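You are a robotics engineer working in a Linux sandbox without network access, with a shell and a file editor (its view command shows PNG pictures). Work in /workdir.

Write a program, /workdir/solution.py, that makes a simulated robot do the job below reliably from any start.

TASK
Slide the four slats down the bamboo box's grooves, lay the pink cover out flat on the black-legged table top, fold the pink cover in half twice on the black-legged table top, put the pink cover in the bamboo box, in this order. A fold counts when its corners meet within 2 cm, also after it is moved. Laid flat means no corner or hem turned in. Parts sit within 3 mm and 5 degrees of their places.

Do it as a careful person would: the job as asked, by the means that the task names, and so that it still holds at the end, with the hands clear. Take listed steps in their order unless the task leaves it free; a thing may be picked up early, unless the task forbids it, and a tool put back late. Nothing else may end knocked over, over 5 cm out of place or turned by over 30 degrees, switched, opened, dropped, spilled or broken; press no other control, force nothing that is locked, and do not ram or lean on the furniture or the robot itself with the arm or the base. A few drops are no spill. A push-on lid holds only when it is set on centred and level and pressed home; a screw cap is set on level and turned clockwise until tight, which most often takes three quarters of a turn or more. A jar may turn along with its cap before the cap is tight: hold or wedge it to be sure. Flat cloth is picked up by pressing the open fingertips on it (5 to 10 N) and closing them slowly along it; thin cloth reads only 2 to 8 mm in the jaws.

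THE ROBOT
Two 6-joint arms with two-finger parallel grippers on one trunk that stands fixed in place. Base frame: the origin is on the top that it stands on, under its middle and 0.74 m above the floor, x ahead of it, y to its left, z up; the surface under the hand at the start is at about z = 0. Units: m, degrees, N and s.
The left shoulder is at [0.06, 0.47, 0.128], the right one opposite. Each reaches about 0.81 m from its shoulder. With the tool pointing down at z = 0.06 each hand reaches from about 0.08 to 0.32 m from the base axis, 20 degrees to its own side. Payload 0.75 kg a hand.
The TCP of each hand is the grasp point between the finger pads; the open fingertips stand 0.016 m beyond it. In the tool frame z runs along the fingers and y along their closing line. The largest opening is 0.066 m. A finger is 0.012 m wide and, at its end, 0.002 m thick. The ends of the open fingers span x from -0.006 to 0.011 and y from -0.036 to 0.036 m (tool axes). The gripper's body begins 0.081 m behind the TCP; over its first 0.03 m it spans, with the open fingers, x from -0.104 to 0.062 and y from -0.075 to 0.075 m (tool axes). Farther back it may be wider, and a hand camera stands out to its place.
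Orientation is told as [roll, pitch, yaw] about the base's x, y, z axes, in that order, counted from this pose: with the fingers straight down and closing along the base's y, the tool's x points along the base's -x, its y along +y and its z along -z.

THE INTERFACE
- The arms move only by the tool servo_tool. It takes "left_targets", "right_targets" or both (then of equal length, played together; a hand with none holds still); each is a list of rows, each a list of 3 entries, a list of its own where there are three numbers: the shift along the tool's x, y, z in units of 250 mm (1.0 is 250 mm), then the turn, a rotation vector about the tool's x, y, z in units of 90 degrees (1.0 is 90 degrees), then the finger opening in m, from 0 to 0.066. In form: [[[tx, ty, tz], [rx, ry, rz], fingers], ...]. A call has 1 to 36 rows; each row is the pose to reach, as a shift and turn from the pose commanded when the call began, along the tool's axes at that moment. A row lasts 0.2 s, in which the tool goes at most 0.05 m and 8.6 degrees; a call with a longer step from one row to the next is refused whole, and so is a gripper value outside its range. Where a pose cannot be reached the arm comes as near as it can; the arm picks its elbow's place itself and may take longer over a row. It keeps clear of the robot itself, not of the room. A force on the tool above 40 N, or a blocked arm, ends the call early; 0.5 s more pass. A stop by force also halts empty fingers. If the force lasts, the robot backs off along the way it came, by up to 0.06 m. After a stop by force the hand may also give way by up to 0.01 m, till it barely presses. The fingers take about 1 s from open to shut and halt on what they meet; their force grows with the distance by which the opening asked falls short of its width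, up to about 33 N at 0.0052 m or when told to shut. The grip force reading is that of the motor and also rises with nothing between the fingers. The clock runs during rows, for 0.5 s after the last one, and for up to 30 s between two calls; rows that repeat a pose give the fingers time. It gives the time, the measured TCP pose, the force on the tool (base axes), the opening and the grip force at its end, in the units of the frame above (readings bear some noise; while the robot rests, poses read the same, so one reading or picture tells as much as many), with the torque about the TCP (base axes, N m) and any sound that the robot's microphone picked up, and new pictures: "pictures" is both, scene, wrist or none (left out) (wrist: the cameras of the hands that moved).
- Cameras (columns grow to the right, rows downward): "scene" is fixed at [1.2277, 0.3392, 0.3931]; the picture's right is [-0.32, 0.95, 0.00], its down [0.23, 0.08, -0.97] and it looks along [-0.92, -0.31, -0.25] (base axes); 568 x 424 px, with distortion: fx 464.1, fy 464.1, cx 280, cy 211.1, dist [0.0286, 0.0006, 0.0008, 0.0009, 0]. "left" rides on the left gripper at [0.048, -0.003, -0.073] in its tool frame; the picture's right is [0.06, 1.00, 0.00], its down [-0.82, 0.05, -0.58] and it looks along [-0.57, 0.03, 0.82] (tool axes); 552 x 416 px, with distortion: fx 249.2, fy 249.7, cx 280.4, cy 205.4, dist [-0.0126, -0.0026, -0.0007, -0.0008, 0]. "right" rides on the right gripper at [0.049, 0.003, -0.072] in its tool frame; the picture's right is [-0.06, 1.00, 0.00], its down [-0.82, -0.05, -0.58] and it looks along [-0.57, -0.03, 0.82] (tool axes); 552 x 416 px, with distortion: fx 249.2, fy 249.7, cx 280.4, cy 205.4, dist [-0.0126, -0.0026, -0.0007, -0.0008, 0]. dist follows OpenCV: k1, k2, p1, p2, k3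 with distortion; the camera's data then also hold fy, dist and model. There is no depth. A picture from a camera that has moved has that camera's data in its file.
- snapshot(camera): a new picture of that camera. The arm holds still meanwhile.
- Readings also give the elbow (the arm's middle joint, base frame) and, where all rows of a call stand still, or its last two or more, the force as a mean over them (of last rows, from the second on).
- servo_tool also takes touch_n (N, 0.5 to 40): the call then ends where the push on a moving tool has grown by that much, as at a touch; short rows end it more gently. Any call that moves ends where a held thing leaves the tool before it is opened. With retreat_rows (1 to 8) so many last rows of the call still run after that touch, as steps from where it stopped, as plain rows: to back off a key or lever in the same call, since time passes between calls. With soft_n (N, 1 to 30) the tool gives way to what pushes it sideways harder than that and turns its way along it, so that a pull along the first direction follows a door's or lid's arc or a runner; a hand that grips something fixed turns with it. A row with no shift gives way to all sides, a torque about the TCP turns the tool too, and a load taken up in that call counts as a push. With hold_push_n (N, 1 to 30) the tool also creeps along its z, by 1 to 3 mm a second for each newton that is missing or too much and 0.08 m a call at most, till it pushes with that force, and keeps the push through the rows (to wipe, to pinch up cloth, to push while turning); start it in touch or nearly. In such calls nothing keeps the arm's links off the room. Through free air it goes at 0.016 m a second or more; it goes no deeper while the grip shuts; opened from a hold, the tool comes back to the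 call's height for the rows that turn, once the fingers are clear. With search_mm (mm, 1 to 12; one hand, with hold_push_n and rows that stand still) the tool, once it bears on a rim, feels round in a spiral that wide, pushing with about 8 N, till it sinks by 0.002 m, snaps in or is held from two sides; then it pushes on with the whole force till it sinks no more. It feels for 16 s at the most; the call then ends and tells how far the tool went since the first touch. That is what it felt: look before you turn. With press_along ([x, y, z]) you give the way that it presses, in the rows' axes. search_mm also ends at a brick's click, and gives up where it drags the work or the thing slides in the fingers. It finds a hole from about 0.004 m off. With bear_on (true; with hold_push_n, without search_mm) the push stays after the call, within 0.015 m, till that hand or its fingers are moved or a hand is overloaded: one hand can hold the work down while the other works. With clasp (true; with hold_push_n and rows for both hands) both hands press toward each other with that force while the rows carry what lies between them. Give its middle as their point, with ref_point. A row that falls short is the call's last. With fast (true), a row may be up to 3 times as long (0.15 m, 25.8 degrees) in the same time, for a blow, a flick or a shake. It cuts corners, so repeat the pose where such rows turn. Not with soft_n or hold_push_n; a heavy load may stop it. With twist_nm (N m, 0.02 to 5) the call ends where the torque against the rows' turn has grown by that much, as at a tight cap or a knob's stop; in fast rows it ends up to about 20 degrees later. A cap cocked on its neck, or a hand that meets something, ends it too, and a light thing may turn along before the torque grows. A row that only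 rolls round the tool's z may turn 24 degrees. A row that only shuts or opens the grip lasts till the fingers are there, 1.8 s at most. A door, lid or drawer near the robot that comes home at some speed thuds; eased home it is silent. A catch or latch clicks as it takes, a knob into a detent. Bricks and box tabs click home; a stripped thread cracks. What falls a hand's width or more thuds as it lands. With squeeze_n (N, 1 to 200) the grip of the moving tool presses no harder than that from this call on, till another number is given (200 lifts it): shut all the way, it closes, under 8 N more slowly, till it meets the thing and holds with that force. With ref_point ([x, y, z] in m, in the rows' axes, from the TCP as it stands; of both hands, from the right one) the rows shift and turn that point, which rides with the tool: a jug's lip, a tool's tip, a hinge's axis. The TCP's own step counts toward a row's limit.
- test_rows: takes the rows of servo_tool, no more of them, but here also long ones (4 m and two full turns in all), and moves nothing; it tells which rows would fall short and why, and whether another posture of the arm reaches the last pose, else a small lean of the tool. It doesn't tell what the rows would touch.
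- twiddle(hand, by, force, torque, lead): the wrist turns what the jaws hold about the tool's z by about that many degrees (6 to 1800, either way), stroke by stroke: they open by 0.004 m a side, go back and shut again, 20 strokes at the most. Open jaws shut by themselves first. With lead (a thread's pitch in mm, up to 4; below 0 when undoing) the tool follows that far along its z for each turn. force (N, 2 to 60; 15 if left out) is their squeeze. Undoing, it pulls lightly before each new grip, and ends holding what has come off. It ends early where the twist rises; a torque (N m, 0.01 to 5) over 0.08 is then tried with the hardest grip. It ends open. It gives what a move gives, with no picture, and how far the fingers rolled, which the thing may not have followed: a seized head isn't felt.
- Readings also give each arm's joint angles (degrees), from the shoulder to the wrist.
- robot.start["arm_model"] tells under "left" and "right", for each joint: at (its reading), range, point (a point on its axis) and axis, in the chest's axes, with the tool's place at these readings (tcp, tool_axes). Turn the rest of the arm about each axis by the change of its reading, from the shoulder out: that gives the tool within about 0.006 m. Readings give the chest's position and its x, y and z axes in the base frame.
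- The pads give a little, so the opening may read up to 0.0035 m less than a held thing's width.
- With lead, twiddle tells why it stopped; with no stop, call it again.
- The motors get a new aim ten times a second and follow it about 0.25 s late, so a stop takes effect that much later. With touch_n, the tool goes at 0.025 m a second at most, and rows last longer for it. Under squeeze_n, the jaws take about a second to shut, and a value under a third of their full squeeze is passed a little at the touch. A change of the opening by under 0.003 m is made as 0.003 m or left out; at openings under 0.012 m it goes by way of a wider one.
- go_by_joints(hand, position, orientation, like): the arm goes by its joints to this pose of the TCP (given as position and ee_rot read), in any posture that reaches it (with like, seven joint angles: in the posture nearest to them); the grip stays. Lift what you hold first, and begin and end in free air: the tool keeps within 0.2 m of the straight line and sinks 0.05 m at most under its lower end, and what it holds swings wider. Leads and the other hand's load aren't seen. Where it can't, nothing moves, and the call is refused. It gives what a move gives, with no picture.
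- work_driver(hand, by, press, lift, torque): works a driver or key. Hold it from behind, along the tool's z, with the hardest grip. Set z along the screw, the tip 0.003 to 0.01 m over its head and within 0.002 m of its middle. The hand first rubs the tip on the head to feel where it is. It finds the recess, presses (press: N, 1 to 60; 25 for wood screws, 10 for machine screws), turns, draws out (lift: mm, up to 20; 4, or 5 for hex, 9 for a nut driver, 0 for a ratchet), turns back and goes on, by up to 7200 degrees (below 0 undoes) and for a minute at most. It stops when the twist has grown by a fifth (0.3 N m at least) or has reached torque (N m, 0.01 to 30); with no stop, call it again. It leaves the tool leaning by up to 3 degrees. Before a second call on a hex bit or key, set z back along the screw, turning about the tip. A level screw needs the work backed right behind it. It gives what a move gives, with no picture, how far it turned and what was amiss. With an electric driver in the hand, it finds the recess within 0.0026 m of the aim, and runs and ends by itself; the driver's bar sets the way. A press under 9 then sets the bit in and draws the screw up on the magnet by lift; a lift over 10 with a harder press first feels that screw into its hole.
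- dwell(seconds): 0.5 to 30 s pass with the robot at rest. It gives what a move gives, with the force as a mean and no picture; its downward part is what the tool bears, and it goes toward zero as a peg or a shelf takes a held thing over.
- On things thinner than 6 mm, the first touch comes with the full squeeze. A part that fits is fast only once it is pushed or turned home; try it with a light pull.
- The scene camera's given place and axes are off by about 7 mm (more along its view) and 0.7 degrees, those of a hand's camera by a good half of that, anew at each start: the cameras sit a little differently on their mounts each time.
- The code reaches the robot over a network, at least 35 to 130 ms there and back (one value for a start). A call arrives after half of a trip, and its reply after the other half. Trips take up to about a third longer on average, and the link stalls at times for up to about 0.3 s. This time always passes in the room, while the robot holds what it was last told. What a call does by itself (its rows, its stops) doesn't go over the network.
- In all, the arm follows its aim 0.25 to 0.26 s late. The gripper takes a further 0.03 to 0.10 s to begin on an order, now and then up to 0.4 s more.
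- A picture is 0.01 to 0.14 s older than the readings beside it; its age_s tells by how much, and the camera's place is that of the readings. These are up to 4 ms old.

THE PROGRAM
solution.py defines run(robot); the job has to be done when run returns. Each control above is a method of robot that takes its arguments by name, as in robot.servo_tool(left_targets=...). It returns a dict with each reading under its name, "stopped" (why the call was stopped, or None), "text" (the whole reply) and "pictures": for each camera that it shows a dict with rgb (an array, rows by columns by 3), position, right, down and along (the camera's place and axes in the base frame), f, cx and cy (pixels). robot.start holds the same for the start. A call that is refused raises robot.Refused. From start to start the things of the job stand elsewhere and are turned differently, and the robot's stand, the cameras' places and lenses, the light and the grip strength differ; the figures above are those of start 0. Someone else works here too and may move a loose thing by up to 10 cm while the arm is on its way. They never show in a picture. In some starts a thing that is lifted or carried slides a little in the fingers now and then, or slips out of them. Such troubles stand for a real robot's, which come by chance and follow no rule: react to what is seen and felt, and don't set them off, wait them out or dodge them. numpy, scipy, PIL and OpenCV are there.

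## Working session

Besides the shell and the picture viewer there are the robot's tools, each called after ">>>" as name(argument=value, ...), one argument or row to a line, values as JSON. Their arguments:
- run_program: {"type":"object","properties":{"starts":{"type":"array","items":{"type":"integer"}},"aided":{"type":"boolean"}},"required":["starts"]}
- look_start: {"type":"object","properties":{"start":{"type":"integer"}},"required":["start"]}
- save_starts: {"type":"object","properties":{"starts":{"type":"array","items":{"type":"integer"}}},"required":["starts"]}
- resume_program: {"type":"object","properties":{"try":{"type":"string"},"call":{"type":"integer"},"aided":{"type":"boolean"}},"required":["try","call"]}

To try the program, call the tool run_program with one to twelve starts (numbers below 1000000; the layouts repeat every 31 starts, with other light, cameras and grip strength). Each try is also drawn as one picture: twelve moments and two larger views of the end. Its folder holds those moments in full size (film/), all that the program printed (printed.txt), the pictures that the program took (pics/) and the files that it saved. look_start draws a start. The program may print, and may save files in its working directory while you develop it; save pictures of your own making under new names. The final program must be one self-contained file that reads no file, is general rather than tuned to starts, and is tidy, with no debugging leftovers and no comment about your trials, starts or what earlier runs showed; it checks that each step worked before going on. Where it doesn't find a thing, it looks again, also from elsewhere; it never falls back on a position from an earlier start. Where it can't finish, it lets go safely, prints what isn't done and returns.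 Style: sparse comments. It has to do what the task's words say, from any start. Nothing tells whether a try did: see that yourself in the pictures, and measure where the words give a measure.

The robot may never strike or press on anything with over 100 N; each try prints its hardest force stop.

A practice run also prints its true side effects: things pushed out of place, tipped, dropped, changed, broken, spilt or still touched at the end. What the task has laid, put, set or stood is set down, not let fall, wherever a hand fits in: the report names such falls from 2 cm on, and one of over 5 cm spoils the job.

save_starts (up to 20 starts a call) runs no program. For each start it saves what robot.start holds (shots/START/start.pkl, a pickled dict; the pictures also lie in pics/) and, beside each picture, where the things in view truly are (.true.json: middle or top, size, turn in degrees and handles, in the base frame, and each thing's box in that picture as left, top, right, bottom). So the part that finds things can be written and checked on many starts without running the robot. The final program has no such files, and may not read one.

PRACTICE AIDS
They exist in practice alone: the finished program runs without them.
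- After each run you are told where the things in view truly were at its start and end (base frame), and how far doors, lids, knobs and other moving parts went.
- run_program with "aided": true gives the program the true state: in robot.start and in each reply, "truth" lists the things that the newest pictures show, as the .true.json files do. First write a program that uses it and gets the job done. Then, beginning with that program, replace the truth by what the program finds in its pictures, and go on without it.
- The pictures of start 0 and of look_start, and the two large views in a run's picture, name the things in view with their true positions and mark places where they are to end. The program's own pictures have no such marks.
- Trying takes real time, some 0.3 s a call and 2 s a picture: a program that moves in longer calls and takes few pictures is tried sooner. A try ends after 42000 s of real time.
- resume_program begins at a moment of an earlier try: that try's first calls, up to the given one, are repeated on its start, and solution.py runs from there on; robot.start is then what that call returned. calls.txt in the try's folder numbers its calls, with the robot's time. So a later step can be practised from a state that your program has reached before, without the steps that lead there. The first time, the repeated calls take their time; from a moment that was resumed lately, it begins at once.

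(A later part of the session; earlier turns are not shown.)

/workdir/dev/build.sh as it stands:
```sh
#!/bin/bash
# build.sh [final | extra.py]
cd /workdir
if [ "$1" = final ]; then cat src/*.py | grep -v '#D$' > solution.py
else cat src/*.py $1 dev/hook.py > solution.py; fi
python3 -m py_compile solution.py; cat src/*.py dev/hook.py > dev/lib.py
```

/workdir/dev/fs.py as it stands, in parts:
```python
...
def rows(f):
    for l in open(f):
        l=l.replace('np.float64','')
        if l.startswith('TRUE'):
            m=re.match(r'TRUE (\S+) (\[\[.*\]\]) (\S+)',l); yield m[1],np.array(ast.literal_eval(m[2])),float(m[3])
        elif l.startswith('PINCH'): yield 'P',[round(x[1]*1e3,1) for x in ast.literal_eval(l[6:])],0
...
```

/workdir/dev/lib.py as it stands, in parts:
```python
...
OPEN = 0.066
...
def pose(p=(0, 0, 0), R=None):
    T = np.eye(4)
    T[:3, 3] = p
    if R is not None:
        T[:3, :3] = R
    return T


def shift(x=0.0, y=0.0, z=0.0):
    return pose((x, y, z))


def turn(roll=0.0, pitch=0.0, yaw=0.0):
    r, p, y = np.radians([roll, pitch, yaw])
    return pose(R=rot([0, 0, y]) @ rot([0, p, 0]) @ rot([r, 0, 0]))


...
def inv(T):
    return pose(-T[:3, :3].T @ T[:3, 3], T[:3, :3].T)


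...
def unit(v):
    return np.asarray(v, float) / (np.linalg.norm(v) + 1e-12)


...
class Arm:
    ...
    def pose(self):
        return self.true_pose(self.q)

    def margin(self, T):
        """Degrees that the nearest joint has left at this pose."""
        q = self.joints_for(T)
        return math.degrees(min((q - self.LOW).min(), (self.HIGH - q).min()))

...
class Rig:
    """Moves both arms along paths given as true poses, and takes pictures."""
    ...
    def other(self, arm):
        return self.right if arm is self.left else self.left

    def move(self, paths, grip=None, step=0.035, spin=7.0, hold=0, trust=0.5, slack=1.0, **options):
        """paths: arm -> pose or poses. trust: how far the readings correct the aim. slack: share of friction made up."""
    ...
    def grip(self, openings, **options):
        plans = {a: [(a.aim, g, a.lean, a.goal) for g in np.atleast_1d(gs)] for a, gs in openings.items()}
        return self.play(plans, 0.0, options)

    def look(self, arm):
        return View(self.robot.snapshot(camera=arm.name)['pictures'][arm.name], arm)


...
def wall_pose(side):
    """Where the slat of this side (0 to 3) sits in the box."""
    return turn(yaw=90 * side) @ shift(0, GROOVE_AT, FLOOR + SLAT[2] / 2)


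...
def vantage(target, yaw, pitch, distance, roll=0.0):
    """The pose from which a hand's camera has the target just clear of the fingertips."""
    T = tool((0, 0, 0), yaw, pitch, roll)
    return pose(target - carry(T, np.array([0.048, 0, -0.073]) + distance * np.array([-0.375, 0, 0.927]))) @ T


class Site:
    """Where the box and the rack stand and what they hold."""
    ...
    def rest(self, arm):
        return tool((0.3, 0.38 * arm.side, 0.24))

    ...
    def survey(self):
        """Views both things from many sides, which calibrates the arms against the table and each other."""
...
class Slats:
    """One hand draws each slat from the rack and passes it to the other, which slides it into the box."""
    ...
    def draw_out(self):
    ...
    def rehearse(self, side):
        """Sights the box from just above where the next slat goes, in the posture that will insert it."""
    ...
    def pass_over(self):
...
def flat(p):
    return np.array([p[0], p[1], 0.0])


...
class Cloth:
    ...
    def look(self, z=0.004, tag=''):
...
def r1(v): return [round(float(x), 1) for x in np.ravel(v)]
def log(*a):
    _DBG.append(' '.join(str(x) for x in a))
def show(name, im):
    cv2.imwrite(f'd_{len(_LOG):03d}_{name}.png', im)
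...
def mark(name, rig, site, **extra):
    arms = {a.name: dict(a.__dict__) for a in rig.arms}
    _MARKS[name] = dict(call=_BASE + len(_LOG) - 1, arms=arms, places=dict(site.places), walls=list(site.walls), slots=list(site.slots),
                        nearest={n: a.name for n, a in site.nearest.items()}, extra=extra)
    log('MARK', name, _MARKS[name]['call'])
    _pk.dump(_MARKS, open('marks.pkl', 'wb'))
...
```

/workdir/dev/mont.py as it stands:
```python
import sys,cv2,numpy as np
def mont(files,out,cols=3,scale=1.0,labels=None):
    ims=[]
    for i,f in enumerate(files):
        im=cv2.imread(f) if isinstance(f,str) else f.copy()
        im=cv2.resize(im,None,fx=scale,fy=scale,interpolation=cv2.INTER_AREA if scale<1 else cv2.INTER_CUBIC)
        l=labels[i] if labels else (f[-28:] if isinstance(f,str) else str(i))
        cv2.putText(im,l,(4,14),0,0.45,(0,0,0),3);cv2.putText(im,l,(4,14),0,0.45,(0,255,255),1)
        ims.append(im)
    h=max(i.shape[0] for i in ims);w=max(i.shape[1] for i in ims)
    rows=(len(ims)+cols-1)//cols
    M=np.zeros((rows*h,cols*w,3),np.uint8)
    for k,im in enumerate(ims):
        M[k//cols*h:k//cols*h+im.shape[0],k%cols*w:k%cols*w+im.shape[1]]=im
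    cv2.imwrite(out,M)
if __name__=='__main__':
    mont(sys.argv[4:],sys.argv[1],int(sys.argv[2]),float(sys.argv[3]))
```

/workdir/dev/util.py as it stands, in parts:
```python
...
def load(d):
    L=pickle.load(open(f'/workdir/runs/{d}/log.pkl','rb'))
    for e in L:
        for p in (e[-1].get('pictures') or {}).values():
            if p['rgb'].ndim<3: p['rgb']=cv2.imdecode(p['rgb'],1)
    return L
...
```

View /workdir/runs/039_start40/film.png

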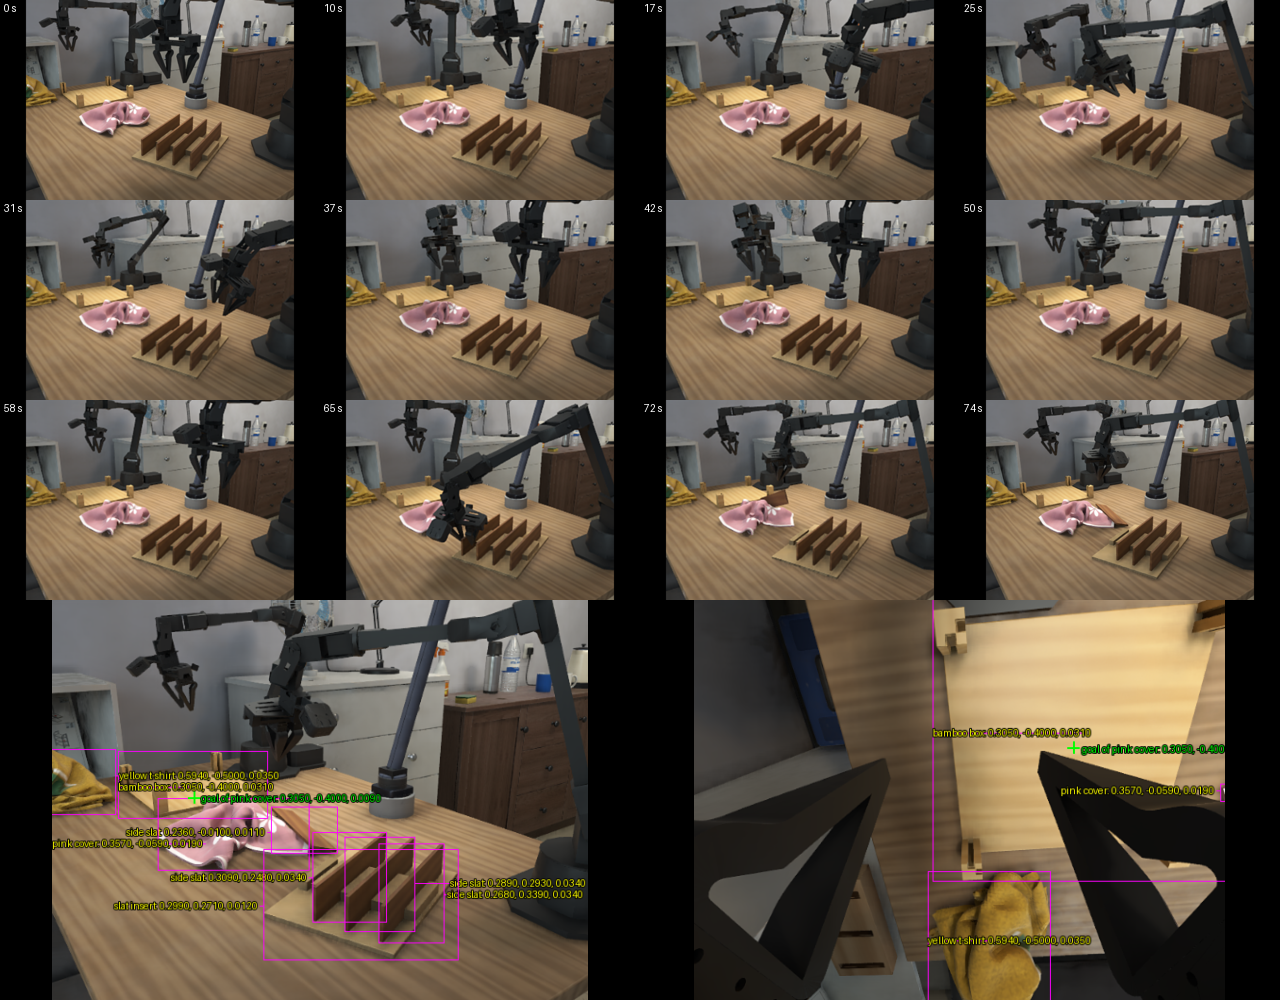

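```bash
cd /workdir && for r in 015_start2 018_start2 022_start2 031_start13 039_start34 039_start36; do echo == $r; grep -m1 -B3 -A3 "left the tool" runs/$r/dbg.txt | sed 's/np.float64//g; s/, /,/g; s/the commanded pose is now the measured one//' | cut -c1-170; done; echo; for d in runs/0{1,2,3}*; do n=$(grep -c '^pass' $d/dbg.txt); [ $n -gt 0 ] && echo -n "$(basename $d | sed s/start//):$n "; done; echo; grep -h '^pass' runs/039*/dbg.txt runs/014*/dbg.txt | awk '{print $4,$6,$8,$9}' | tr '\n' ';' | cut -c1-1500
```

```text
== 015_start2
  move 458.4 2 None ('l',[437.8,56.2,25.5],[0.4,0.5,-2.5],[0.1,0.1,-0.3],0.04,[6.4,-7.8,-0.1])
  move 459.4 2 None ('l',[437.4,56.4,27.7],[-0.0,0.7,-0.3],[-0.0,0.3,-0.0],0.04,[-0.5,2.1,-2.5])
  move 460.6 3 None ('l',[437.9,54.7,21.3],[0.6,-1.0,5.3],[-0.2,-0.6,0.3],0.0396,[0.4,0.7,8.0]) ('r',[389.2,-175.8,20.1],[0.7,0.1,4.1],[-0.3,0.0,0.0],0.0396,[-0.7,-1.7,14
  move 469.9 14 stopped in row 11 (left hand): the held thing left the tool;  ('l',[435.6,53.6,21.4],[0.0,0.0,0.0],[0.0,0.0,0.0],0.0118,[-1.1,2.1,6.0]) ('r',[388.1,-175.2
  STOP ['stopped in row 11 (left hand): the held thing left the tool; ']
  snap 15 right
  snap 16 left
== 018_start2
  move 500.7 11 None ('l',[220.2,111.9,31.2],[5.1,4.8,1.2],[0.2,0.5,-0.9],0.0396,[0.7,-0.7,1.0]) ('r',[147.8,-231.8,31.9],[4.9,-9.8,1.9],[-0.5,1.0,0.1],0.04,[0.6,-0.4,0.4
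  move 501.7 2 None ('l',[216.1,107.6,28.8],[1.1,0.5,-1.2],[-0.3,0.0,-0.1],0.0396,[-1.1,2.1,0.5]) ('r',[142.3,-222.0,27.7],[-0.6,-0.1,-2.3],[0.1,-0.2,0.1],0.04,[-1.2,-2.7
  move 502.9 3 None ('l',[214.3,107.9,19.4],[-0.7,0.8,0.4],[0.2,0.1,0.2],0.0396,[0.3,-0.5,7.9]) ('r',[142.7,-221.9,19.7],[-0.2,0.0,0.7],[0.2,0.2,-0.3],0.04,[0.2,-1.6,14.9
  move 507.6 11 stopped in row 10 (left hand): the held thing left the tool;  ('l',[214.2,108.0,19.4],[0.0,0.0,0.0],[0.0,0.0,0.0],0.0059,[-0.5,-0.5,6.1]) ('r',[142.6,-221
  STOP ['stopped in row 10 (left hand): the held thing left the tool; ']
  move 508.5 1 None ('l',[214.3,107.7,19.6],[0.1,-0.3,0.2],[-0.1,-0.0,0.0],0.0033,[0.7,-2.2,3.7]) ('r',[142.9,-221.5,20.5],[0.3,0.4,0.4],[0.1,-0.0,-0.0],0.0044,[-0.3,-0.5
PINCH [('left',0.0033,[214.3,107.7,19.6]),('right',0.0044,[142.9,-221.5,20.5])]
== 022_start2
  move 606.7 2 None ('r',[214.6,-217.3,25.5],[-3.4,-8.4,-11.1],[2.2,1.0,-0.9],0.057,[1.2,6.2,6.5])
  move 607.6 2 None ('r',[216.4,-212.3,31.1],[-1.6,-3.4,-5.4],[1.2,0.7,-0.3],0.0577,[0.4,-1.3,-2.4])
  move 608.8 3 None ('r',[215.8,-212.2,23.8],[-2.2,-3.3,-1.7],[0.4,0.3,-0.1],0.0577,[0.3,0.2,6.8])
  move 611.7 11 stopped in row 8 (right hand): the held thing left the tool;  ('r',[216.4,-209.7,23.8],[0.0,0.0,0.0],[0.0,0.0,0.0],0.0255,[-0.2,-2.1,7.6])
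  STOP ['stopped in row 8 (right hand): the held thing left the tool; ']
  move 613.5 1 None ('r',[218.0,-206.8,26.5],[1.6,2.9,2.7],[-0.6,-0.3,0.0],0.0107,[0.0,0.6,8.2])
PINCH [('right',0.0107,[218.0,-206.8,26.5])]
== 031_start13
  move 151.5 14 None ('l',[359.6,103.2,22.2],[0.0,0.0,0.0],[0.0,0.0,0.0],0.0019,[5.6,-2.4,8.5]) ('r',[451.3,-191.2,21.6],[0.0,0.0,0.0],[0.0,0.0,0.0],0.0019,[5.1,3.1,7.8])
PINCH [('left',0.0019,[7.5,6.0,3.2]),('right',0.0019,[4.5,1.2,2.6])]
margins [[42],[40]]
  move 153.1 1 stopped in row 1 (left hand): the held thing left the tool;  ('l',[338.0,118.0,34.9],[0.0,0.0,0.0],[0.0,0.0,0.0],0.0009,[2.6,-1.7,0.6]) ('r',[448.5,-216.4,
  STOP ['stopped in row 1 (left hand): the held thing left the tool; ']
  snap 84 right
  snap 85 left
== 039_start34
  move 218.3 5 None ('l',[404.5,293.4,92.8],[-1.3,-1.3,1.4],[0.0,-0.0,0.1],0.0297,[-3.4,1.9,-0.3])
  move 220.9 3 None ('l',[405.8,294.3,45.2],[-0.1,-0.4,-1.1],[0.2,0.0,0.2],0.0297,[0.8,0.1,1.4])
  move 222.1 1 None ('l',[405.5,294.6,43.4],[-0.4,-0.1,-2.9],[0.1,0.2,0.1],0.0049,[-2.5,-0.6,2.8])
  move 223.6 4 stopped in row 4 (left hand): the held thing left the tool;  ('l',[407.3,295.1,119.0],[0.0,0.0,0.0],[0.0,0.0,0.0],0.0,[0.0,-0.3,-1.4])
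  STOP ['stopped in row 4 (left hand): the held thing left the tool; ']
  move 224.8 1 None ('l',[407.3,295.3,119.1],[0.0,0.2,0.1],[-0.1,-0.0,-0.0],0.0301,[0.0,-0.1,0.2])
  move 225.6 1 None ('l',[405.4,294.3,116.7],[-0.5,-0.5,-4.6],[-0.0,0.8,0.1],0.0301,[4.7,-2.1,-0.4])
== 039_start36
  move 63.3 3 None ('l',[417.3,192.6,47.0],[0.3,-1.4,-0.8],[0.1,0.1,0.3],0.03,[0.6,0.0,0.8])
  move 64.3 2 None ('l',[417.6,193.9,46.5],[0.6,-0.1,-1.3],[-0.1,-0.0,-0.1],0.03,[3.6,-1.9,0.9])
  move 65.5 1 None ('l',[417.2,194.4,45.8],[0.2,0.4,-1.9],[-0.2,0.1,-0.1],0.005,[1.3,-1.3,-0.7])
  move 67.0 4 stopped in row 4 (left hand): the held thing left the tool;  ('l',[416.7,193.6,116.7],[0.0,0.0,0.0],[0.0,0.0,0.0],0.0,[0.1,0.8,-1.7])
  STOP ['stopped in row 4 (left hand): the held thing left the tool; ']
  move 68.1 1 None ('l',[416.7,193.6,116.6],[-0.0,0.0,-0.1],[0.0,0.0,0.0],0.03,[1.7,-0.8,0.7])
  move 68.9 1 None ('l',[416.9,194.4,118.0],[-0.0,0.5,-4.8],[-0.3,0.5,-0.1],0.03,[6.1,-3.7,0.7])

010_1:4 010_15:4 010_2:4 010_9:4 011_1:4 011_15:4 011_2:4 011_9:4 012_15:2 012_2:4 012_3:1 012_4:1 012_5:3 012_6:4 013_2:4 013_3:4 013_5:4 013_6:3 014_10:4 014_11:4 014_12:4 014_2:4 014_4:4 014_6:4 014_8:4 039_31:4 039_32:4 039_34:4 039_36:4 039_38:4 039_40:1 039_44:4 039_47:4 
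[-0.5, -0.9] 1.14 -0.31;[-2.0, 2.5] 0.94 -0.01;[-3.3, 3.4] 1.26 0.06;[-3.7, 3.0] 0.07 0.22];[0.6, -0.6] 1.12 -0.34;[0.1, 2.4] 1.14 -0.41;[-1.4, -0.9] 1.07 -0.22;[-1.3, 0.8] 1.14 -0.46;[-2.1, 0.7] 1.24 -0.65;[-4.1, 0.0] 1.2 -0.77;[2.1, -9.9] 0.43 -5.82;[-2.7, 2.6] 0.8 -0.69;[6.0, -9.0] 1.16 -6.72;[-0.7, 0.1] 0.03 0.18];[-1.5, 1.0] 1. -0.5;[-0.1, -4.6] 1.42 -4.71;[-0.2, -1.9] 1.13 0.;[-0.7, 0.6] 0.63 -0.87;[-1.2, 1.8] 0.88 -0.48;[-1.8, 0.7] 0.94 -1.11;[0.0, 0.0] 0. 0.];[-1.4, 1.5] 1.22 -0.59;[-2.4, 1.7] 1.16 -0.67;[-2.8, 1.6] 1.55 -0.01;[-2.4, 2.8] 1.41 -0.42;[1.1, 1.5] 0.3 0.31];[-1.4, -0.5] 1. -0.85;[-1.6, 1.5] 0.11 0.06];[-2.2, 0.2] 0.81 -0.72;[-2.3, 0.2] 1.32 -0.89;[-3.7, 0.5] 1.33 -0.9;[-4.0, 1.7] 1.23 -0.45;[-4.3, 1.4] 1.13 -0.78;[-1.9, 1.2] 1.25 -0.5;[-4.0, -0.2] 1.06 -0.73;[-2.0, 0.4] 1.47 -0.;[-2.5, -0.7] 1.11 -0.95;[1.2, -1.9] 1.34 -0.44;[-0.2, -2.4] 0.96 -0.69;[0.2, 2.2] 1.18 -0.59;[-2.7, 0.3] 1.2 0.03;[0.5, -2.6] 1.22 -0.29;[-0.4, 0.5] 1.14 -0.36;[-0.9, 1.9] 0.16 0.21];[-0.7, 2.1] 1.54 -0.35;[-1.2, 0.7] 1.02 -0.18;[-2.1, -0.4] 0.97 -0.84;[-2.0, 0.6] 1.06 -1.08;[-2.0, 2.7] 1.14 -0.78;[-0.5, 0.9] 0.95 -0.75;[-2.0, -1.2] 1.24 -1.74;[-0.6, 0.6] 1.64 -1.17;[0.3, 0.9] 1.49 -1.26;[-0.4, -0.5] 0.34 0.46];[-2.2, -1.8] 0.72 -0.55;[-3.0, 0.8] 0.93 -0.41;[-3.4, 0.1] 1.35 -0.82;
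```

```bash
cd /workdir && sed -n '76,275p' src/30_vision.py; cat dev/util.py; cd dev; python3 - <<'E'
from util import *
L=load('039_start40')
for t in L[-1][2].get('truth',[])[:6]: print(t)
E
ls ../runs/039_start40 | head -30
```

```text
class Shape:
    """Points on a thing's edges, and the blocks that may hide them."""

    def __init__(self):
        self.P, self.D, self.tags, self.blocks = np.zeros((0, 3)), np.zeros((0, 3)), np.zeros(0, int), []

    def edge(self, a, b, tag=-1):
        a, b = np.array(a, float), np.array(b, float)
        length = np.linalg.norm(b - a)
        n = max(1, int(length / (0.003 if length > 0.03 else 0.0015)) - 1)
        self.P = np.vstack([self.P, a + np.outer(np.arange(1, n + 1) / (n + 1), b - a)])
        self.D = np.vstack([self.D, np.tile(unit(b - a), (n, 1))])
        self.tags = np.r_[self.tags, [tag] * n]

    def ring(self, corners, z, tag=-1):
        for a, b in zip(corners, corners[1:] + corners[:1]):
            self.edge((*a, z), (*b, z), tag)

    def block(self, centre, size, tag=-1, foot=False):
        (x0, y0, z0), (x1, y1, z1) = np.subtract(centre, np.divide(size, 2)), np.add(centre, np.divide(size, 2))
        corners = [(x0, y0), (x1, y0), (x1, y1), (x0, y1)]
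        self.ring(corners, z1, tag)
        if foot:
            self.ring(corners, z0)
        for c in corners:
            self.edge((*c, z0), (*c, z1))
        self.blocks.append([(x0, y0, z0), (x1, y1, z1)])

    def visible(self, eye):
        blocks = np.array(self.blocks).reshape(-1, 2, 3)
        d = eye - self.P
        d = np.where(np.abs(d) < 1e-9, 1e-9, d)[:, None]
        a, b = (blocks[:, 0] + 1e-4 - self.P[:, None]) / d, (blocks[:, 1] - 1e-4 - self.P[:, None]) / d
        enter, leave = np.minimum(a, b).max(2), np.maximum(a, b).min(2)
        return ~((enter < leave) & (leave > 0) & (enter < 1)).any(1)


def wall_pose(side):
    """Where the slat of this side (0 to 3) sits in the box."""
    return turn(yaw=90 * side) @ shift(0, GROOVE_AT, FLOOR + SLAT[2] / 2)


def slot_pose(slot):
    return shift(0, RACK_SLOTS[slot], FLOOR + SLAT[2] / 2)


def box_shape(walls=()):
    shape = Shape()
    shape.block((0, 0, FLOOR / 2), (2 * BOX_HALF, 2 * BOX_HALF, FLOOR), foot=True)
    o, i, near, far = BOX_HALF, POST_IN, GROOVE_AT - MOUTH, GROOVE_AT + MOUTH
    for sx, sy in itertools.product((-1, 1), repeat=2):
        def mirrored(corners):
            return [(sx * a, sy * b) for a, b in corners]
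        shape.ring(mirrored([(o, o), (i, o), (i, far), (near, far), (near, near), (far, near), (far, i), (o, i)]), POST_TOP)
        shape.ring(mirrored([(i, i), (near, i), (near, near), (i, near)]), POST_TOP)
        for c in mirrored([(o, o), (i, o), (o, i), (i, i), (i, near + 0.001), (i, far - 0.001), (near + 0.001, i), (far - 0.001, i)]):
            shape.edge((*c, FLOOR), (*c, LEDGE))
        xy = np.sort(mirrored([(i, i), (o, o)]), axis=0)
        shape.blocks.append([(*xy[0], FLOOR), (*xy[1], POST_TOP)])
    for side in walls:
        T = wall_pose(side)
        shape.block(T[:3, 3], np.abs(T[:3, :3]) @ SLAT, tag=side)
    return shape


def rack_shape(slots):
    shape = Shape()
    shape.block((0, 0, FLOOR / 2), (2 * RACK_HALF[0], 2 * RACK_HALF[1], FLOOR), foot=True)
    shape.blocks.append([(-0.047, -0.095, FLOOR), (0.047, 0.095, 0.024)])
    for slot in slots:
        shape.block(slot_pose(slot)[:3, 3], SLAT, tag=slot)
    return shape


def slat_shape(view, T, box=None):
    """The outline of a slat at about pose T, as this view sees it past the posts of a box."""
    shape, eye = Shape(), carry(inv(T), view.T[:3, 3])
    for axis, a, b in itertools.product(range(3), (-1, 1), (-1, 1)):
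        middle = np.roll([0, a, b], axis) * SLAT / 2
        if (eye * np.sign(middle) > SLAT / 2).sum() == 1:
            shape.edge(middle - np.eye(3)[axis] * SLAT / 2, middle + np.eye(3)[axis] * SLAT / 2)
    if box is not None:
        posts = box_shape()
        posts.P = carry(inv(box) @ T, shape.P)
        clear = posts.visible(carry(inv(box), view.T[:3, 3]))
        shape.P, shape.D, shape.tags = shape.P[clear], shape.D[clear], shape.tags[clear]
    return shape


class Fit:
    """Pulls a shape's edges onto those of a picture, from pose T with the given uncertainty."""

    def __init__(self, view, shape, T, doubt, radii=(8, 6, 4, 3, 2, 2), start=np.zeros(6)):
        self.view, self.shape, self.T = view, shape, T @ nudge(start)
        self.score, self.count, self.tags, self.hits = 0.0, 0, np.zeros(0, int), np.zeros(0, bool)
        prior = np.linalg.inv(doubt)
        for radius in radii:
            index, normal, found, strength = self.match(radius)
            if (strength > 0).sum() < 12:
                self.score = 0.0
                return
            P = shape.P[index]
            for _ in range(3):
                uv = view.pixels(carry(self.T, P))
                miss = ((found - uv) * normal).sum(1)
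                J = np.column_stack([((view.pixels(carry(self.T @ nudge(1e-4 * e), P)) - uv) * normal).sum(1) / 1e-4
                                     for e in np.eye(6)])
                weight = strength / (1 + (miss / (0.25 * radius)) ** 2) / (0.8 * radius) ** 2
                self.info, self.pull = J.T @ (J * weight[:, None]), J.T @ (weight * miss)
                step = np.linalg.solve(self.info + prior, self.pull + prior @ gap(self.T, T))
                self.pull -= self.info @ step
                self.T = self.T @ nudge(step)
            self.tags, self.hits = shape.tags[index], (np.abs(miss - J @ step) < 0.9) & (strength > 0)
            self.count, self.score = len(index), self.hits.sum() / max(len(index), 40)

    def match(self, radius):
        view, shape = self.view, self.shape
        uv = view.pixels(carry(self.T, shape.P))
        ok = shape.visible(carry(inv(self.T), view.T[:3, 3])) & view.inside(uv) & (sample(view.hidden, uv[None])[0] < 0.01)
        index, uv = np.flatnonzero(ok), uv[ok]
        if not len(index):
            return index, uv, uv, np.zeros(0)
        along = view.pixels(carry(self.T, shape.P[index] + 1e-3 * shape.D[index])) - uv
        along /= np.linalg.norm(along, axis=1, keepdims=True) + 1e-9
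        normal = along[:, ::-1] * [-1, 1]
        s = np.arange(-radius - 1.5, radius + 1.6, 0.5)
        line = uv[:, None] + normal[:, None] * s[:, None]
        profile = sum(sample(view.image, line + k * along[:, None]) for k in (-1.5, 0, 1.5)) / 3
        g = np.linalg.norm(profile[:, 4:] - profile[:, :-4], axis=2) / (profile[:, 2:-2].mean(2) + 30)
        g *= sample(view.hidden, line[:, 2:-2]) < 0.01
        before, here, after, s = g[:, :-2], g[:, 1:-1], g[:, 2:], s[3:-3]
        peak = (here > before) & (here >= after) & (before > 0) & (after > 0) & (here > 0.06)
        merit = np.minimum(here, 0.3) * peak * np.exp(-0.5 * (s / (0.7 * radius)) ** 2)
        best = np.arange(len(index)), merit.argmax(1)
        a, b, c = before[best], here[best], after[best]
        offset = s[best[1]] + np.clip(0.25 * (a - c) / np.minimum(a - 2 * b + c, -1e-9), -0.25, 0.25)
        return index, normal, uv + normal * offset[:, None], np.minimum(b / 0.15, 1) * peak[best]

    @property
    def quality(self):
        return self.score * min(1, self.count / (0.35 * len(self.shape.P)))

    def share(self, tag):
        """How much of one part's top edges was found where it belongs."""
        mine = self.tags == tag
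        return self.hits[mine].sum() / max(mine.sum(), 30)


def edge_strength(view, shape, poses):
    """How well a picture shows the shape's edges at each of many poses that lie close together."""
    smooth = np.log(cv2.GaussianBlur(view.image, (0, 0), 0.6) + 20)
    uv = view.pixels(np.einsum('nij,pj->npi', poses[:, :3, :3], shape.P) + poses[:, None, :3, 3])
    along = view.pixels(carry(poses[len(poses) // 2], shape.P + 1e-3 * shape.D)) - uv[len(poses) // 2]
    along /= np.linalg.norm(along, axis=1, keepdims=True)
    gx, gy = (sample(cv2.Sobel(smooth, cv2.CV_32F, *d) / 8 * (1 - view.hidden)[..., None], uv, cv2.BORDER_CONSTANT)
              for d in ((1, 0), (0, 1)))
    return np.sqrt(np.minimum(np.linalg.norm(gy * along[:, :1] - gx * along[:, 1:], axis=2), 0.5)).mean(1)


def best_fit(view, shape, T, doubt, good=0.75, tries=10):
    """Fits from several starting poses until one is good."""
    fits = [Fit(view, shape, T, doubt)]
    for start in np.random.default_rng(0).multivariate_normal(np.zeros(6), doubt, tries):
        if fits[-1].score > good:
            break
        fits.append(Fit(view, shape, T, doubt, WIDE, start * (len(fits) > 1)))
    return max(fits, key=lambda f: f.score)


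def search(view, shape, period, mm, degrees, about=0.0):
    """Looks for a shape anywhere on the table in this picture."""
    smooth = np.log(cv2.GaussianBlur(view.image, (0, 0), 1.0) + 20)
    gx, gy = (cv2.Sobel(smooth, cv2.CV_32F, *d) / 8 for d in ((1, 0), (0, 1)))
    bins = 8
    maps = []
    for angle in np.arange(bins) * math.pi / bins:
        across = np.linalg.norm(gy * math.cos(angle) - gx * math.sin(angle), axis=2)
        along = np.linalg.norm(gx * math.cos(angle) + gy * math.sin(angle), axis=2)
        edge = np.clip((across - 1.5 * along - 0.025) / 0.05, 0, 1) * (1 - view.hidden)
        maps.append(cv2.GaussianBlur(cv2.dilate(edge.astype(np.float32), disc(3)), (0, 0), 3))
    maps = np.array(maps)
    top = np.flatnonzero((np.abs(shape.D[:, 2]) < 0.5) & (shape.P[:, 2] > 0.001))[::5]
    middle = view.ground([[view.width / 2, view.height / 3]])[0]
    offsets = np.arange(-0.3, 0.301, 0.01)
    grid = np.array([(middle[0] + a, middle[1] + b, 0) for a in offsets for b in offsets])
    options = []
    for yaw in about + np.arange(-period / 2, period / 2, 5.0):
        P = grid[:, None] + carry(turn(yaw=yaw), shape.P[top])
        uv = view.pixels(P)
        d = view.pixels(P + carry(turn(yaw=yaw), 0.003 * shape.D[top])) - uv
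        k = np.round(np.arctan2(d[..., 1], d[..., 0]) / math.pi * bins).astype(int) % bins
        ok = view.inside(uv)
        u, v = (np.where(ok, uv[..., i], 0).astype(int) for i in (0, 1))
        merit = (maps[k, v, u] * ok).mean(1)
        options += [(merit[i], *grid[i, :2], yaw) for i in np.argsort(-merit)[:6]]
    tried, fits = [], []
    for _, x, y, yaw in sorted(options, reverse=True):
        if len(tried) < 10 and all(math.hypot(x - a, y - b) > 0.015 or abs(wrap(yaw - c, period)) > 7 for a, b, c in tried):
            tried.append((x, y, yaw))
import sys; sys.path.insert(0,'/workdir/dev')
from lib import *
import lib, pickle, json, glob, time
from mont import mont
np.set_printoptions(precision=4, suppress=True, linewidth=170)
def load(d):
    L=pickle.load(open(f'/workdir/runs/{d}/log.pkl','rb'))
    for e in L:
        for p in (e[-1].get('pictures') or {}).values():
            if p['rgb'].ndim<3: p['rgb']=cv2.imdecode(p['rgb'],1)
    return L
def mkview(arm,pic):
    return View(pic,arm)
{'name': 'side slat', 'centre': [0.268, 0.339, 0.034], 'size': [0.237, 0.006, 0.052], 'yaw': 24.0, 'tilt': 0, 'foot_top_z': [0.008, 0.06]}
{'name': 'side slat', 'centre': [0.289, 0.293, 0.034], 'size': [0.237, 0.006, 0.052], 'yaw': 24.0, 'tilt': 0, 'foot_top_z': [0.008, 0.06]}
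{'name': 'side slat', 'centre': [0.309, 0.248, 0.034], 'size': [0.237, 0.006, 0.052], 'yaw': 24.0, 'tilt': 0, 'foot_top_z': [0.008, 0.06]}
{'name': 'side slat', 'centre': [0.236, -0.01, 0.011], 'size': [0.237, 0.006, 0.052], 'yaw': 78.0, 'tilt': 107, 'foot_top_z': [0.0, 0.021]}
{'name': 'pink cover', 'centre': [0.357, -0.059, 0.019], 'corners': [[0.449, 0.079, 0.01], [0.236, 0.019, 0.003], [0.369, -0.194, 0.003], [0.493, -0.112, 0.02]], 'top_z': 0.068, 'own_corners': [[0.291, 0.096, 0.004], [0.322, -0.112, 0.007], [0.369, -0.194, 0.003], [0.449, 0.079, 0.01]], 'lies_open': 0.34}
{'name': 'bamboo box', 'top': [0.305, -0.4, 0.009], 'size': [0.236, 0.236], 'yaw': 0.0}
calls.txt
d_042_rack.png
d_048_box.png
d_051_pass.png
dbg.txt
film
film.png
log.pkl
pics
printed.txt
solution.py
```

```bash
cd /workdir && cat > exp/h0.py <<'E'
def slip(rig, arm, path, frac):
    n = 4 + int(frac * 9)
    rig.move({arm: path}, grip=[0.0] * n + [0.009])
    rig.grip({arm: [0.009, 0.03, 0.03]})
    log('DROP', arm.name, r1(arm.pose[:3, 3] * 1e3))
    rig.move({arm: shift(z=0.26 - arm.pose[2, 3]) @ arm.pose}, grip=OPEN)

def gather(rig, site, k, at):
    arm = site.nearest['rack'] if at[1] > -0.1 else site.nearest['box']
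    rig.move({rig.other(arm): site.rest(rig.other(arm))}, grip=OPEN)
    for yaw, pitch, roll in ((0, 5, 0), (-90, -25, 0), (-45, -10, 20), (0, -20, -20)):
        T = vantage(flat(at), yaw * arm.side, pitch, 0.36, roll * arm.side)
        log('VIEW', k, round(arm.margin(T)))
        if arm.margin(T) > 3:
            rig.move({arm: T}, hold=2); show('v%d' % k, rig.look(arm).rgb[..., ::-1])
    mark('drop%d' % k, rig, site)
    rig.move({arm: site.rest(arm)})

def run(robot):
    rig = Rig(robot); site = Site(rig); site.survey(); mark('survey', rig, site)
    rng = np.random.default_rng(int(abs(robot.start['pictures']['scene']['position'][0]) * 1e5))
    S = Slats(rig, site); giver, taker = S.giver, S.taker
    box = site.places['box']
    sides = sorted(range(4), key=lambda k: giver.side * (box @ wall_pose(k))[1, 3])
    for k in range(3):
        S.draw_out(); S.rehearse(sides[rng.integers(4)])
        if k < 2:
            spot = shift(0.3, 0.07 * taker.side, 0.16) @ turn(yaw=90 * giver.side)
            slip(rig, giver, [shift(0.3, 0.14 * giver.side, 0.16) @ turn(yaw=45 * giver.side) @ S.GIVE, spot @ S.GIVE], (-0.45 + 0.4 * rng.random(), 0.1 + 0.6 * rng.random())[1 - k])
            at = giver.pose[:3, 3] - 0.06 * unit(flat(giver.pose[:3, 2] - 0.01 * giver.pose[:3, 0]))
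            at = (giver.pose @ inv(S.GIVE))[:3, 3]
        else:
            S.pass_over(); slip(rig, taker, [S.at(0.12), S.at(S.RIM + 0.02)], rng.random() - 0.2); at = taker.pose[:3, 3]
        gather(rig, site, k, at)
E
dev/build.sh exp/h0.py
```

```text
(no output)
```

>>> run_program(
  starts=[1,2,3,4,5,6],
  aided=true,
)

```text
start 1: the program ran to its end; ended at 207 s after 118 calls; force stops 0; side effects: none; picture: runs/044_start1/film.png
truly, at the start (base frame, m): side slat middle [0.386, 0.354, 0.034], turned -4.0 degrees; side slat middle [0.383, 0.304, 0.034], turned -4.0 degrees; side slat middle [0.379, 0.254, 0.034], turned -4.0 degrees; side slat middle [0.376, 0.204, 0.034], turned -4.0 degrees; pink cover middle [0.355, -0.059, 0.021], its own corners [[0.281, 0.054, 0.04], [0.318, -0.106, 0.003], [0.369, -0.193, 0.003], [0.449, 0.079, 0.01]], 32% lying open; black-legged table top top [0.29, -0.05, 0.0], turned -90.0 degrees; bamboo box top [0.305, -0.4, 0.009], turned 0.0 degrees; bamboo box middle [0.305, -0.4, 0.031], turned -90.0 degrees; yellow t-shirt middle [0.594, -0.5, 0.035], its own corners (two of the hem, then the upper outer ends) [[0.513, -0.495, 0.002], [0.589, -0.477, 0.001], [0.61, -0.598, 0.001], [0.533, -0.427, 0.003]], the middle of its top edge [0.686, -0.552, 0.002], 17% lying open; slat insert middle [0.381, 0.279, 0.012], turned -94.0 degrees
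truly, at the end (base frame, m): side slat middle [0.386, 0.354, 0.034], turned -4.0 degrees; side slat middle [0.293, -0.184, 0.031], turned 118.0 degrees; side slat middle [0.303, 0.224, 0.023], turned 25.0 degrees; side slat middle [0.319, 0.11, 0.021], turned 51.0 degrees; pink cover middle [0.355, -0.059, 0.02], its own corners [[0.28, 0.07, 0.012], [0.318, -0.106, 0.003], [0.369, -0.194, 0.003], [0.449, 0.079, 0.01]], 33% lying open; bamboo box top [0.305, -0.4, 0.009], turned 0.0 degrees; bamboo box middle [0.305, -0.4, 0.031], turned -90.0 degrees; slat insert middle [0.381, 0.279, 0.012], turned -94.0 degrees; yellow t-shirt middle [0.594, -0.5, 0.035], its own corners (two of the hem, then the upper outer ends) [[0.513, -0.495, 0.002], [0.589, -0.477, 0.001], [0.61, -0.598, 0.001], [0.533, -0.427, 0.003]], the middle of its top edge [0.686, -0.552, 0.002], 17% lying open

start 2: the program ran to its end; ended at 201 s after 110 calls; force stops 0; side effects: none; picture: runs/044_start2/film.png
truly, at the start (base frame, m): side slat middle [0.296, 0.347, 0.034], turned 19.0 degrees; side slat middle [0.313, 0.3, 0.034], turned 19.0 degrees; side slat middle [0.329, 0.252, 0.034], turned 19.0 degrees; side slat middle [0.345, 0.205, 0.034], turned 19.0 degrees; pink cover middle [0.355, -0.059, 0.021], its own corners [[0.281, 0.054, 0.04], [0.318, -0.106, 0.003], [0.369, -0.193, 0.003], [0.449, 0.079, 0.01]], 32% lying open; black-legged table top top [0.29, -0.05, 0.0], turned -90.0 degrees; bamboo box top [0.305, -0.4, 0.009], turned 0.0 degrees; slat insert middle [0.321, 0.276, 0.012], turned -71.0 degrees; bamboo box middle [0.305, -0.4, 0.031], turned -90.0 degrees; yellow t-shirt middle [0.594, -0.5, 0.035], its own corners (two of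 the hem, then the upper outer ends) [[0.513, -0.495, 0.002], [0.589, -0.477, 0.001], [0.61, -0.598, 0.001], [0.533, -0.427, 0.003]], the middle of its top edge [0.686, -0.552, 0.002], 17% lying open
truly, at the end (base frame, m): side slat middle [0.295, 0.348, 0.034], turned 19.0 degrees; side slat middle [0.279, -0.171, 0.013], turned 135.0 degrees; side slat middle [0.284, 0.199, 0.025], turned 41.0 degrees; side slat middle [0.236, -0.001, 0.012], turned 66.0 degrees; pink cover middle [0.352, -0.06, 0.017], its own corners [[0.279, 0.083, 0.004], [0.324, -0.104, 0.003], [0.377, -0.203, 0.003], [0.449, 0.079, 0.01]], 35% lying open; bamboo box top [0.305, -0.4, 0.009], turned 0.0 degrees; bamboo box middle [0.305, -0.4, 0.031], turned -90.0 degrees; slat insert middle [0.32, 0.277, 0.012], turned -71.0 degrees; yellow t-shirt middle [0.594, -0.5, 0.035], its own corners (two of the hem, then the upper outer ends) [[0.513, -0.495, 0.002], [0.589, -0.477, 0.001], [0.61, -0.598, 0.001], [0.533, -0.427, 0.003]], the middle of its top edge [0.686, -0.552, 0.002], 17% lying open

start 3: the program ran to its end; ended at 168 s after 103 calls; force stops 0; side effects: none; picture: runs/044_start3/film.png
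truly, at the start (base frame, m): side slat middle [0.319, 0.346, 0.034], turned -3.0 degrees; side slat middle [0.317, 0.296, 0.034], turned -3.0 degrees; side slat middle [0.314, 0.246, 0.034], turned -3.0 degrees; side slat middle [0.312, 0.196, 0.034], turned -3.0 degrees; pink cover middle [0.355, -0.059, 0.021], its own corners [[0.281, 0.054, 0.04], [0.318, -0.106, 0.003], [0.369, -0.193, 0.003], [0.449, 0.079, 0.01]], 32% lying open; black-legged table top top [0.29, -0.05, 0.0], turned -90.0 degrees; bamboo box top [0.305, -0.4, 0.009], turned 0.0 degrees; slat insert middle [0.316, 0.271, 0.012], turned -93.0 degrees; bamboo box middle [0.305, -0.4, 0.031], turned -90.0 degrees; yellow t-shirt middle [0.594, -0.5, 0.035], its own corners (two of the hem, then the upper outer ends) [[0.513, -0.495, 0.002], [0.589, -0.477, 0.001], [0.61, -0.598, 0.001], [0.533, -0.427, 0.003]], the middle of its top edge [0.686, -0.552, 0.002], 17% lying open
truly, at the end (base frame, m): side slat middle [0.319, 0.347, 0.034], turned -3.0 degrees; side slat middle [0.262, -0.173, 0.008], turned 134.0 degrees; side slat middle [0.312, 0.235, 0.05], turned 2.0 degrees; side slat middle [0.275, 0.105, 0.017], turned 39.0 degrees; pink cover middle [0.354, -0.06, 0.02], its own corners [[0.279, 0.08, 0.004], [0.318, -0.107, 0.003], [0.374, -0.2, 0.003], [0.449, 0.079, 0.01]], 34% lying open; bamboo box top [0.305, -0.4, 0.009], turned 0.0 degrees; bamboo box middle [0.305, -0.4, 0.031], turned -90.0 degrees; slat insert middle [0.316, 0.272, 0.012], turned -93.0 degrees; yellow t-shirt middle [0.594, -0.5, 0.035], its own corners (two of the hem, then the upper outer ends) [[0.513, -0.495, 0.002], [0.589, -0.477, 0.001], [0.61, -0.598, 0.001], [0.533, -0.427, 0.003]], the middle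 of its top edge [0.686, -0.552, 0.002], 17% lying open

start 4: the program ran to its end; ended at 201 s after 114 calls; force stops 0; side effects: none; picture: runs/044_start4/film.png
truly, at the start (base frame, m): side slat middle [0.367, 0.349, 0.034], turned -6.0 degrees; side slat middle [0.361, 0.299, 0.034], turned -6.0 degrees; side slat middle [0.356, 0.249, 0.034], turned -6.0 degrees; side slat middle [0.351, 0.2, 0.034], turned -6.0 degrees; pink cover middle [0.355, -0.059, 0.021], its own corners [[0.281, 0.054, 0.04], [0.318, -0.106, 0.003], [0.369, -0.193, 0.003], [0.449, 0.079, 0.01]], 32% lying open; black-legged table top top [0.29, -0.05, 0.0], turned -90.0 degrees; bamboo box top [0.305, -0.4, 0.009], turned 0.0 degrees; slat insert middle [0.359, 0.274, 0.012], turned -96.0 degrees; bamboo box middle [0.305, -0.4, 0.031], turned -90.0 degrees; yellow t-shirt middle [0.594, -0.5, 0.035], its own corners (two of the hem, then the upper outer ends) [[0.513, -0.495, 0.002], [0.589, -0.477, 0.001], [0.61, -0.598, 0.001], [0.533, -0.427, 0.003]], the middle of its top edge [0.686, -0.552, 0.002], 17% lying open
truly, at the end (base frame, m): side slat middle [0.367, 0.349, 0.034], turned -6.0 degrees; side slat middle [0.339, -0.209, 0.026], turned 168.0 degrees; side slat middle [0.339, 0.173, 0.024], turned 7.0 degrees; side slat middle [0.335, 0.119, 0.008], turned 19.0 degrees; pink cover middle [0.355, -0.059, 0.021], its own corners [[0.281, 0.054, 0.04], [0.318, -0.106, 0.003], [0.369, -0.193, 0.003], [0.449, 0.079, 0.01]], 32% lying open; bamboo box top [0.305, -0.4, 0.009], turned 0.0 degrees; bamboo box middle [0.305, -0.4, 0.031], turned -90.0 degrees; slat insert middle [0.359, 0.274, 0.012], turned -96.0 degrees; yellow t-shirt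 middle [0.594, -0.5, 0.035], its own corners (two of the hem, then the upper outer ends) [[0.513, -0.495, 0.002], [0.589, -0.477, 0.001], [0.61, -0.598, 0.001], [0.533, -0.427, 0.003]], the middle of its top edge [0.686, -0.552, 0.002], 17% lying open

start 5: the program ran to its end; ended at 202 s after 108 calls; force stops 0; side effects: none; picture: runs/044_start5/film.png
truly, at the start (base frame, m): side slat middle [0.361, 0.353, 0.034], turned -9.0 degrees; side slat middle [0.353, 0.304, 0.034], turned -9.0 degrees; side slat middle [0.344, 0.254, 0.034], turned -9.0 degrees; side slat middle [0.336, 0.205, 0.034], turned -9.0 degrees; pink cover middle [0.355, -0.059, 0.021], its own corners [[0.281, 0.054, 0.04], [0.318, -0.106, 0.003], [0.369, -0.193, 0.003], [0.449, 0.079, 0.01]], 32% lying open; bamboo box top [0.305, -0.4, 0.009], turned 0.0 degrees; slat insert middle [0.348, 0.279, 0.012], turned -99.0 degrees; bamboo box middle [0.305, -0.4, 0.031], turned -90.0 degrees; yellow t-shirt middle [0.594, -0.5, 0.035], its own corners (two of the hem, then the upper outer ends) [[0.513, -0.495, 0.002], [0.589, -0.477, 0.001], [0.61, -0.598, 0.001], [0.533, -0.427, 0.003]], the middle of its top edge [0.686, -0.552, 0.002], 17% lying open
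truly, at the end (base frame, m): side slat middle [0.361, 0.353, 0.034], turned -9.0 degrees; side slat middle [0.241, -0.124, 0.003], turned 111.0 degrees; side slat middle [0.336, 0.192, 0.027], turned 7.0 degrees; side slat middle [0.337, 0.115, 0.008], turned 29.0 degrees; pink cover middle [0.355, -0.059, 0.02], its own corners [[0.281, 0.054, 0.04], [0.318, -0.107, 0.003], [0.37, -0.194, 0.003], [0.449, 0.079, 0.01]], 32% lying open; black-legged table top top [0.29, -0.05, 0.0], turned -90.0 degrees; bamboo box top [0.305, -0.4, 0.009], turned 0.0 degrees; slat insert middle [0.348, 0.279, 0.012], turned -99.0 degrees; bamboo box middle [0.305, -0.4, 0.031], turned -90.0 degrees

start 6: the program ran to its end; ended at 187 s after 105 calls; force stops 0; side effects: none; picture: runs/044_start6/film.png
truly, at the start (base frame, m): side slat middle [0.316, 0.343, 0.034], turned 3.0 degrees; side slat middle [0.319, 0.293, 0.034], turned 3.0 degrees; side slat middle [0.322, 0.243, 0.034], turned 3.0 degrees; side slat middle [0.324, 0.193, 0.034], turned 3.0 degrees; pink cover middle [0.355, -0.059, 0.021], its own corners [[0.281, 0.054, 0.04], [0.318, -0.106, 0.003], [0.369, -0.193, 0.003], [0.449, 0.079, 0.01]], 32% lying open; black-legged table top top [0.29, -0.05, 0.0], turned -90.0 degrees; bamboo box top [0.305, -0.4, 0.009], turned 0.0 degrees; bamboo box middle [0.305, -0.4, 0.031], turned -90.0 degrees; yellow t-shirt middle [0.594, -0.5, 0.035], its own corners (two of the hem, then the upper outer ends) [[0.513, -0.495, 0.002], [0.589, -0.477, 0.001], [0.61, -0.598, 0.001], [0.533, -0.427, 0.003]], the middle of its top edge [0.686, -0.552, 0.002], 17% lying open; slat insert middle [0.32, 0.268, 0.012], turned -87.0 degrees
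truly, at the end (base frame, m): side slat middle [0.316, 0.343, 0.034], turned 3.0 degrees; side slat middle [0.267, -0.17, 0.008], turned 140.0 degrees; side slat middle [0.31, 0.191, 0.05], turned 23.0 degrees; side slat middle [0.279, 0.069, 0.021], turned 57.0 degrees; pink cover middle [0.353, -0.06, 0.018], its own corners [[0.279, 0.079, 0.005], [0.322, -0.104, 0.003], [0.378, -0.208, 0.003], [0.449, 0.079, 0.01]], 34% lying open; bamboo box top [0.305, -0.4, 0.009], turned 0.0 degrees; bamboo box middle [0.305, -0.4, 0.031], turned -90.0 degrees; slat insert middle [0.32, 0.269, 0.012], turned -87.0 degrees; yellow t-shirt middle [0.594, -0.5, 0.035], its own corners (two of the hem, then the upper outer ends) [[0.513, -0.495, 0.002], [0.589, -0.477, 0.001], [0.61, -0.598, 0.001], [0.533, -0.427, 0.003]], the middle of its top edge [0.686, -0.552, 0.002], 17% lying open
```

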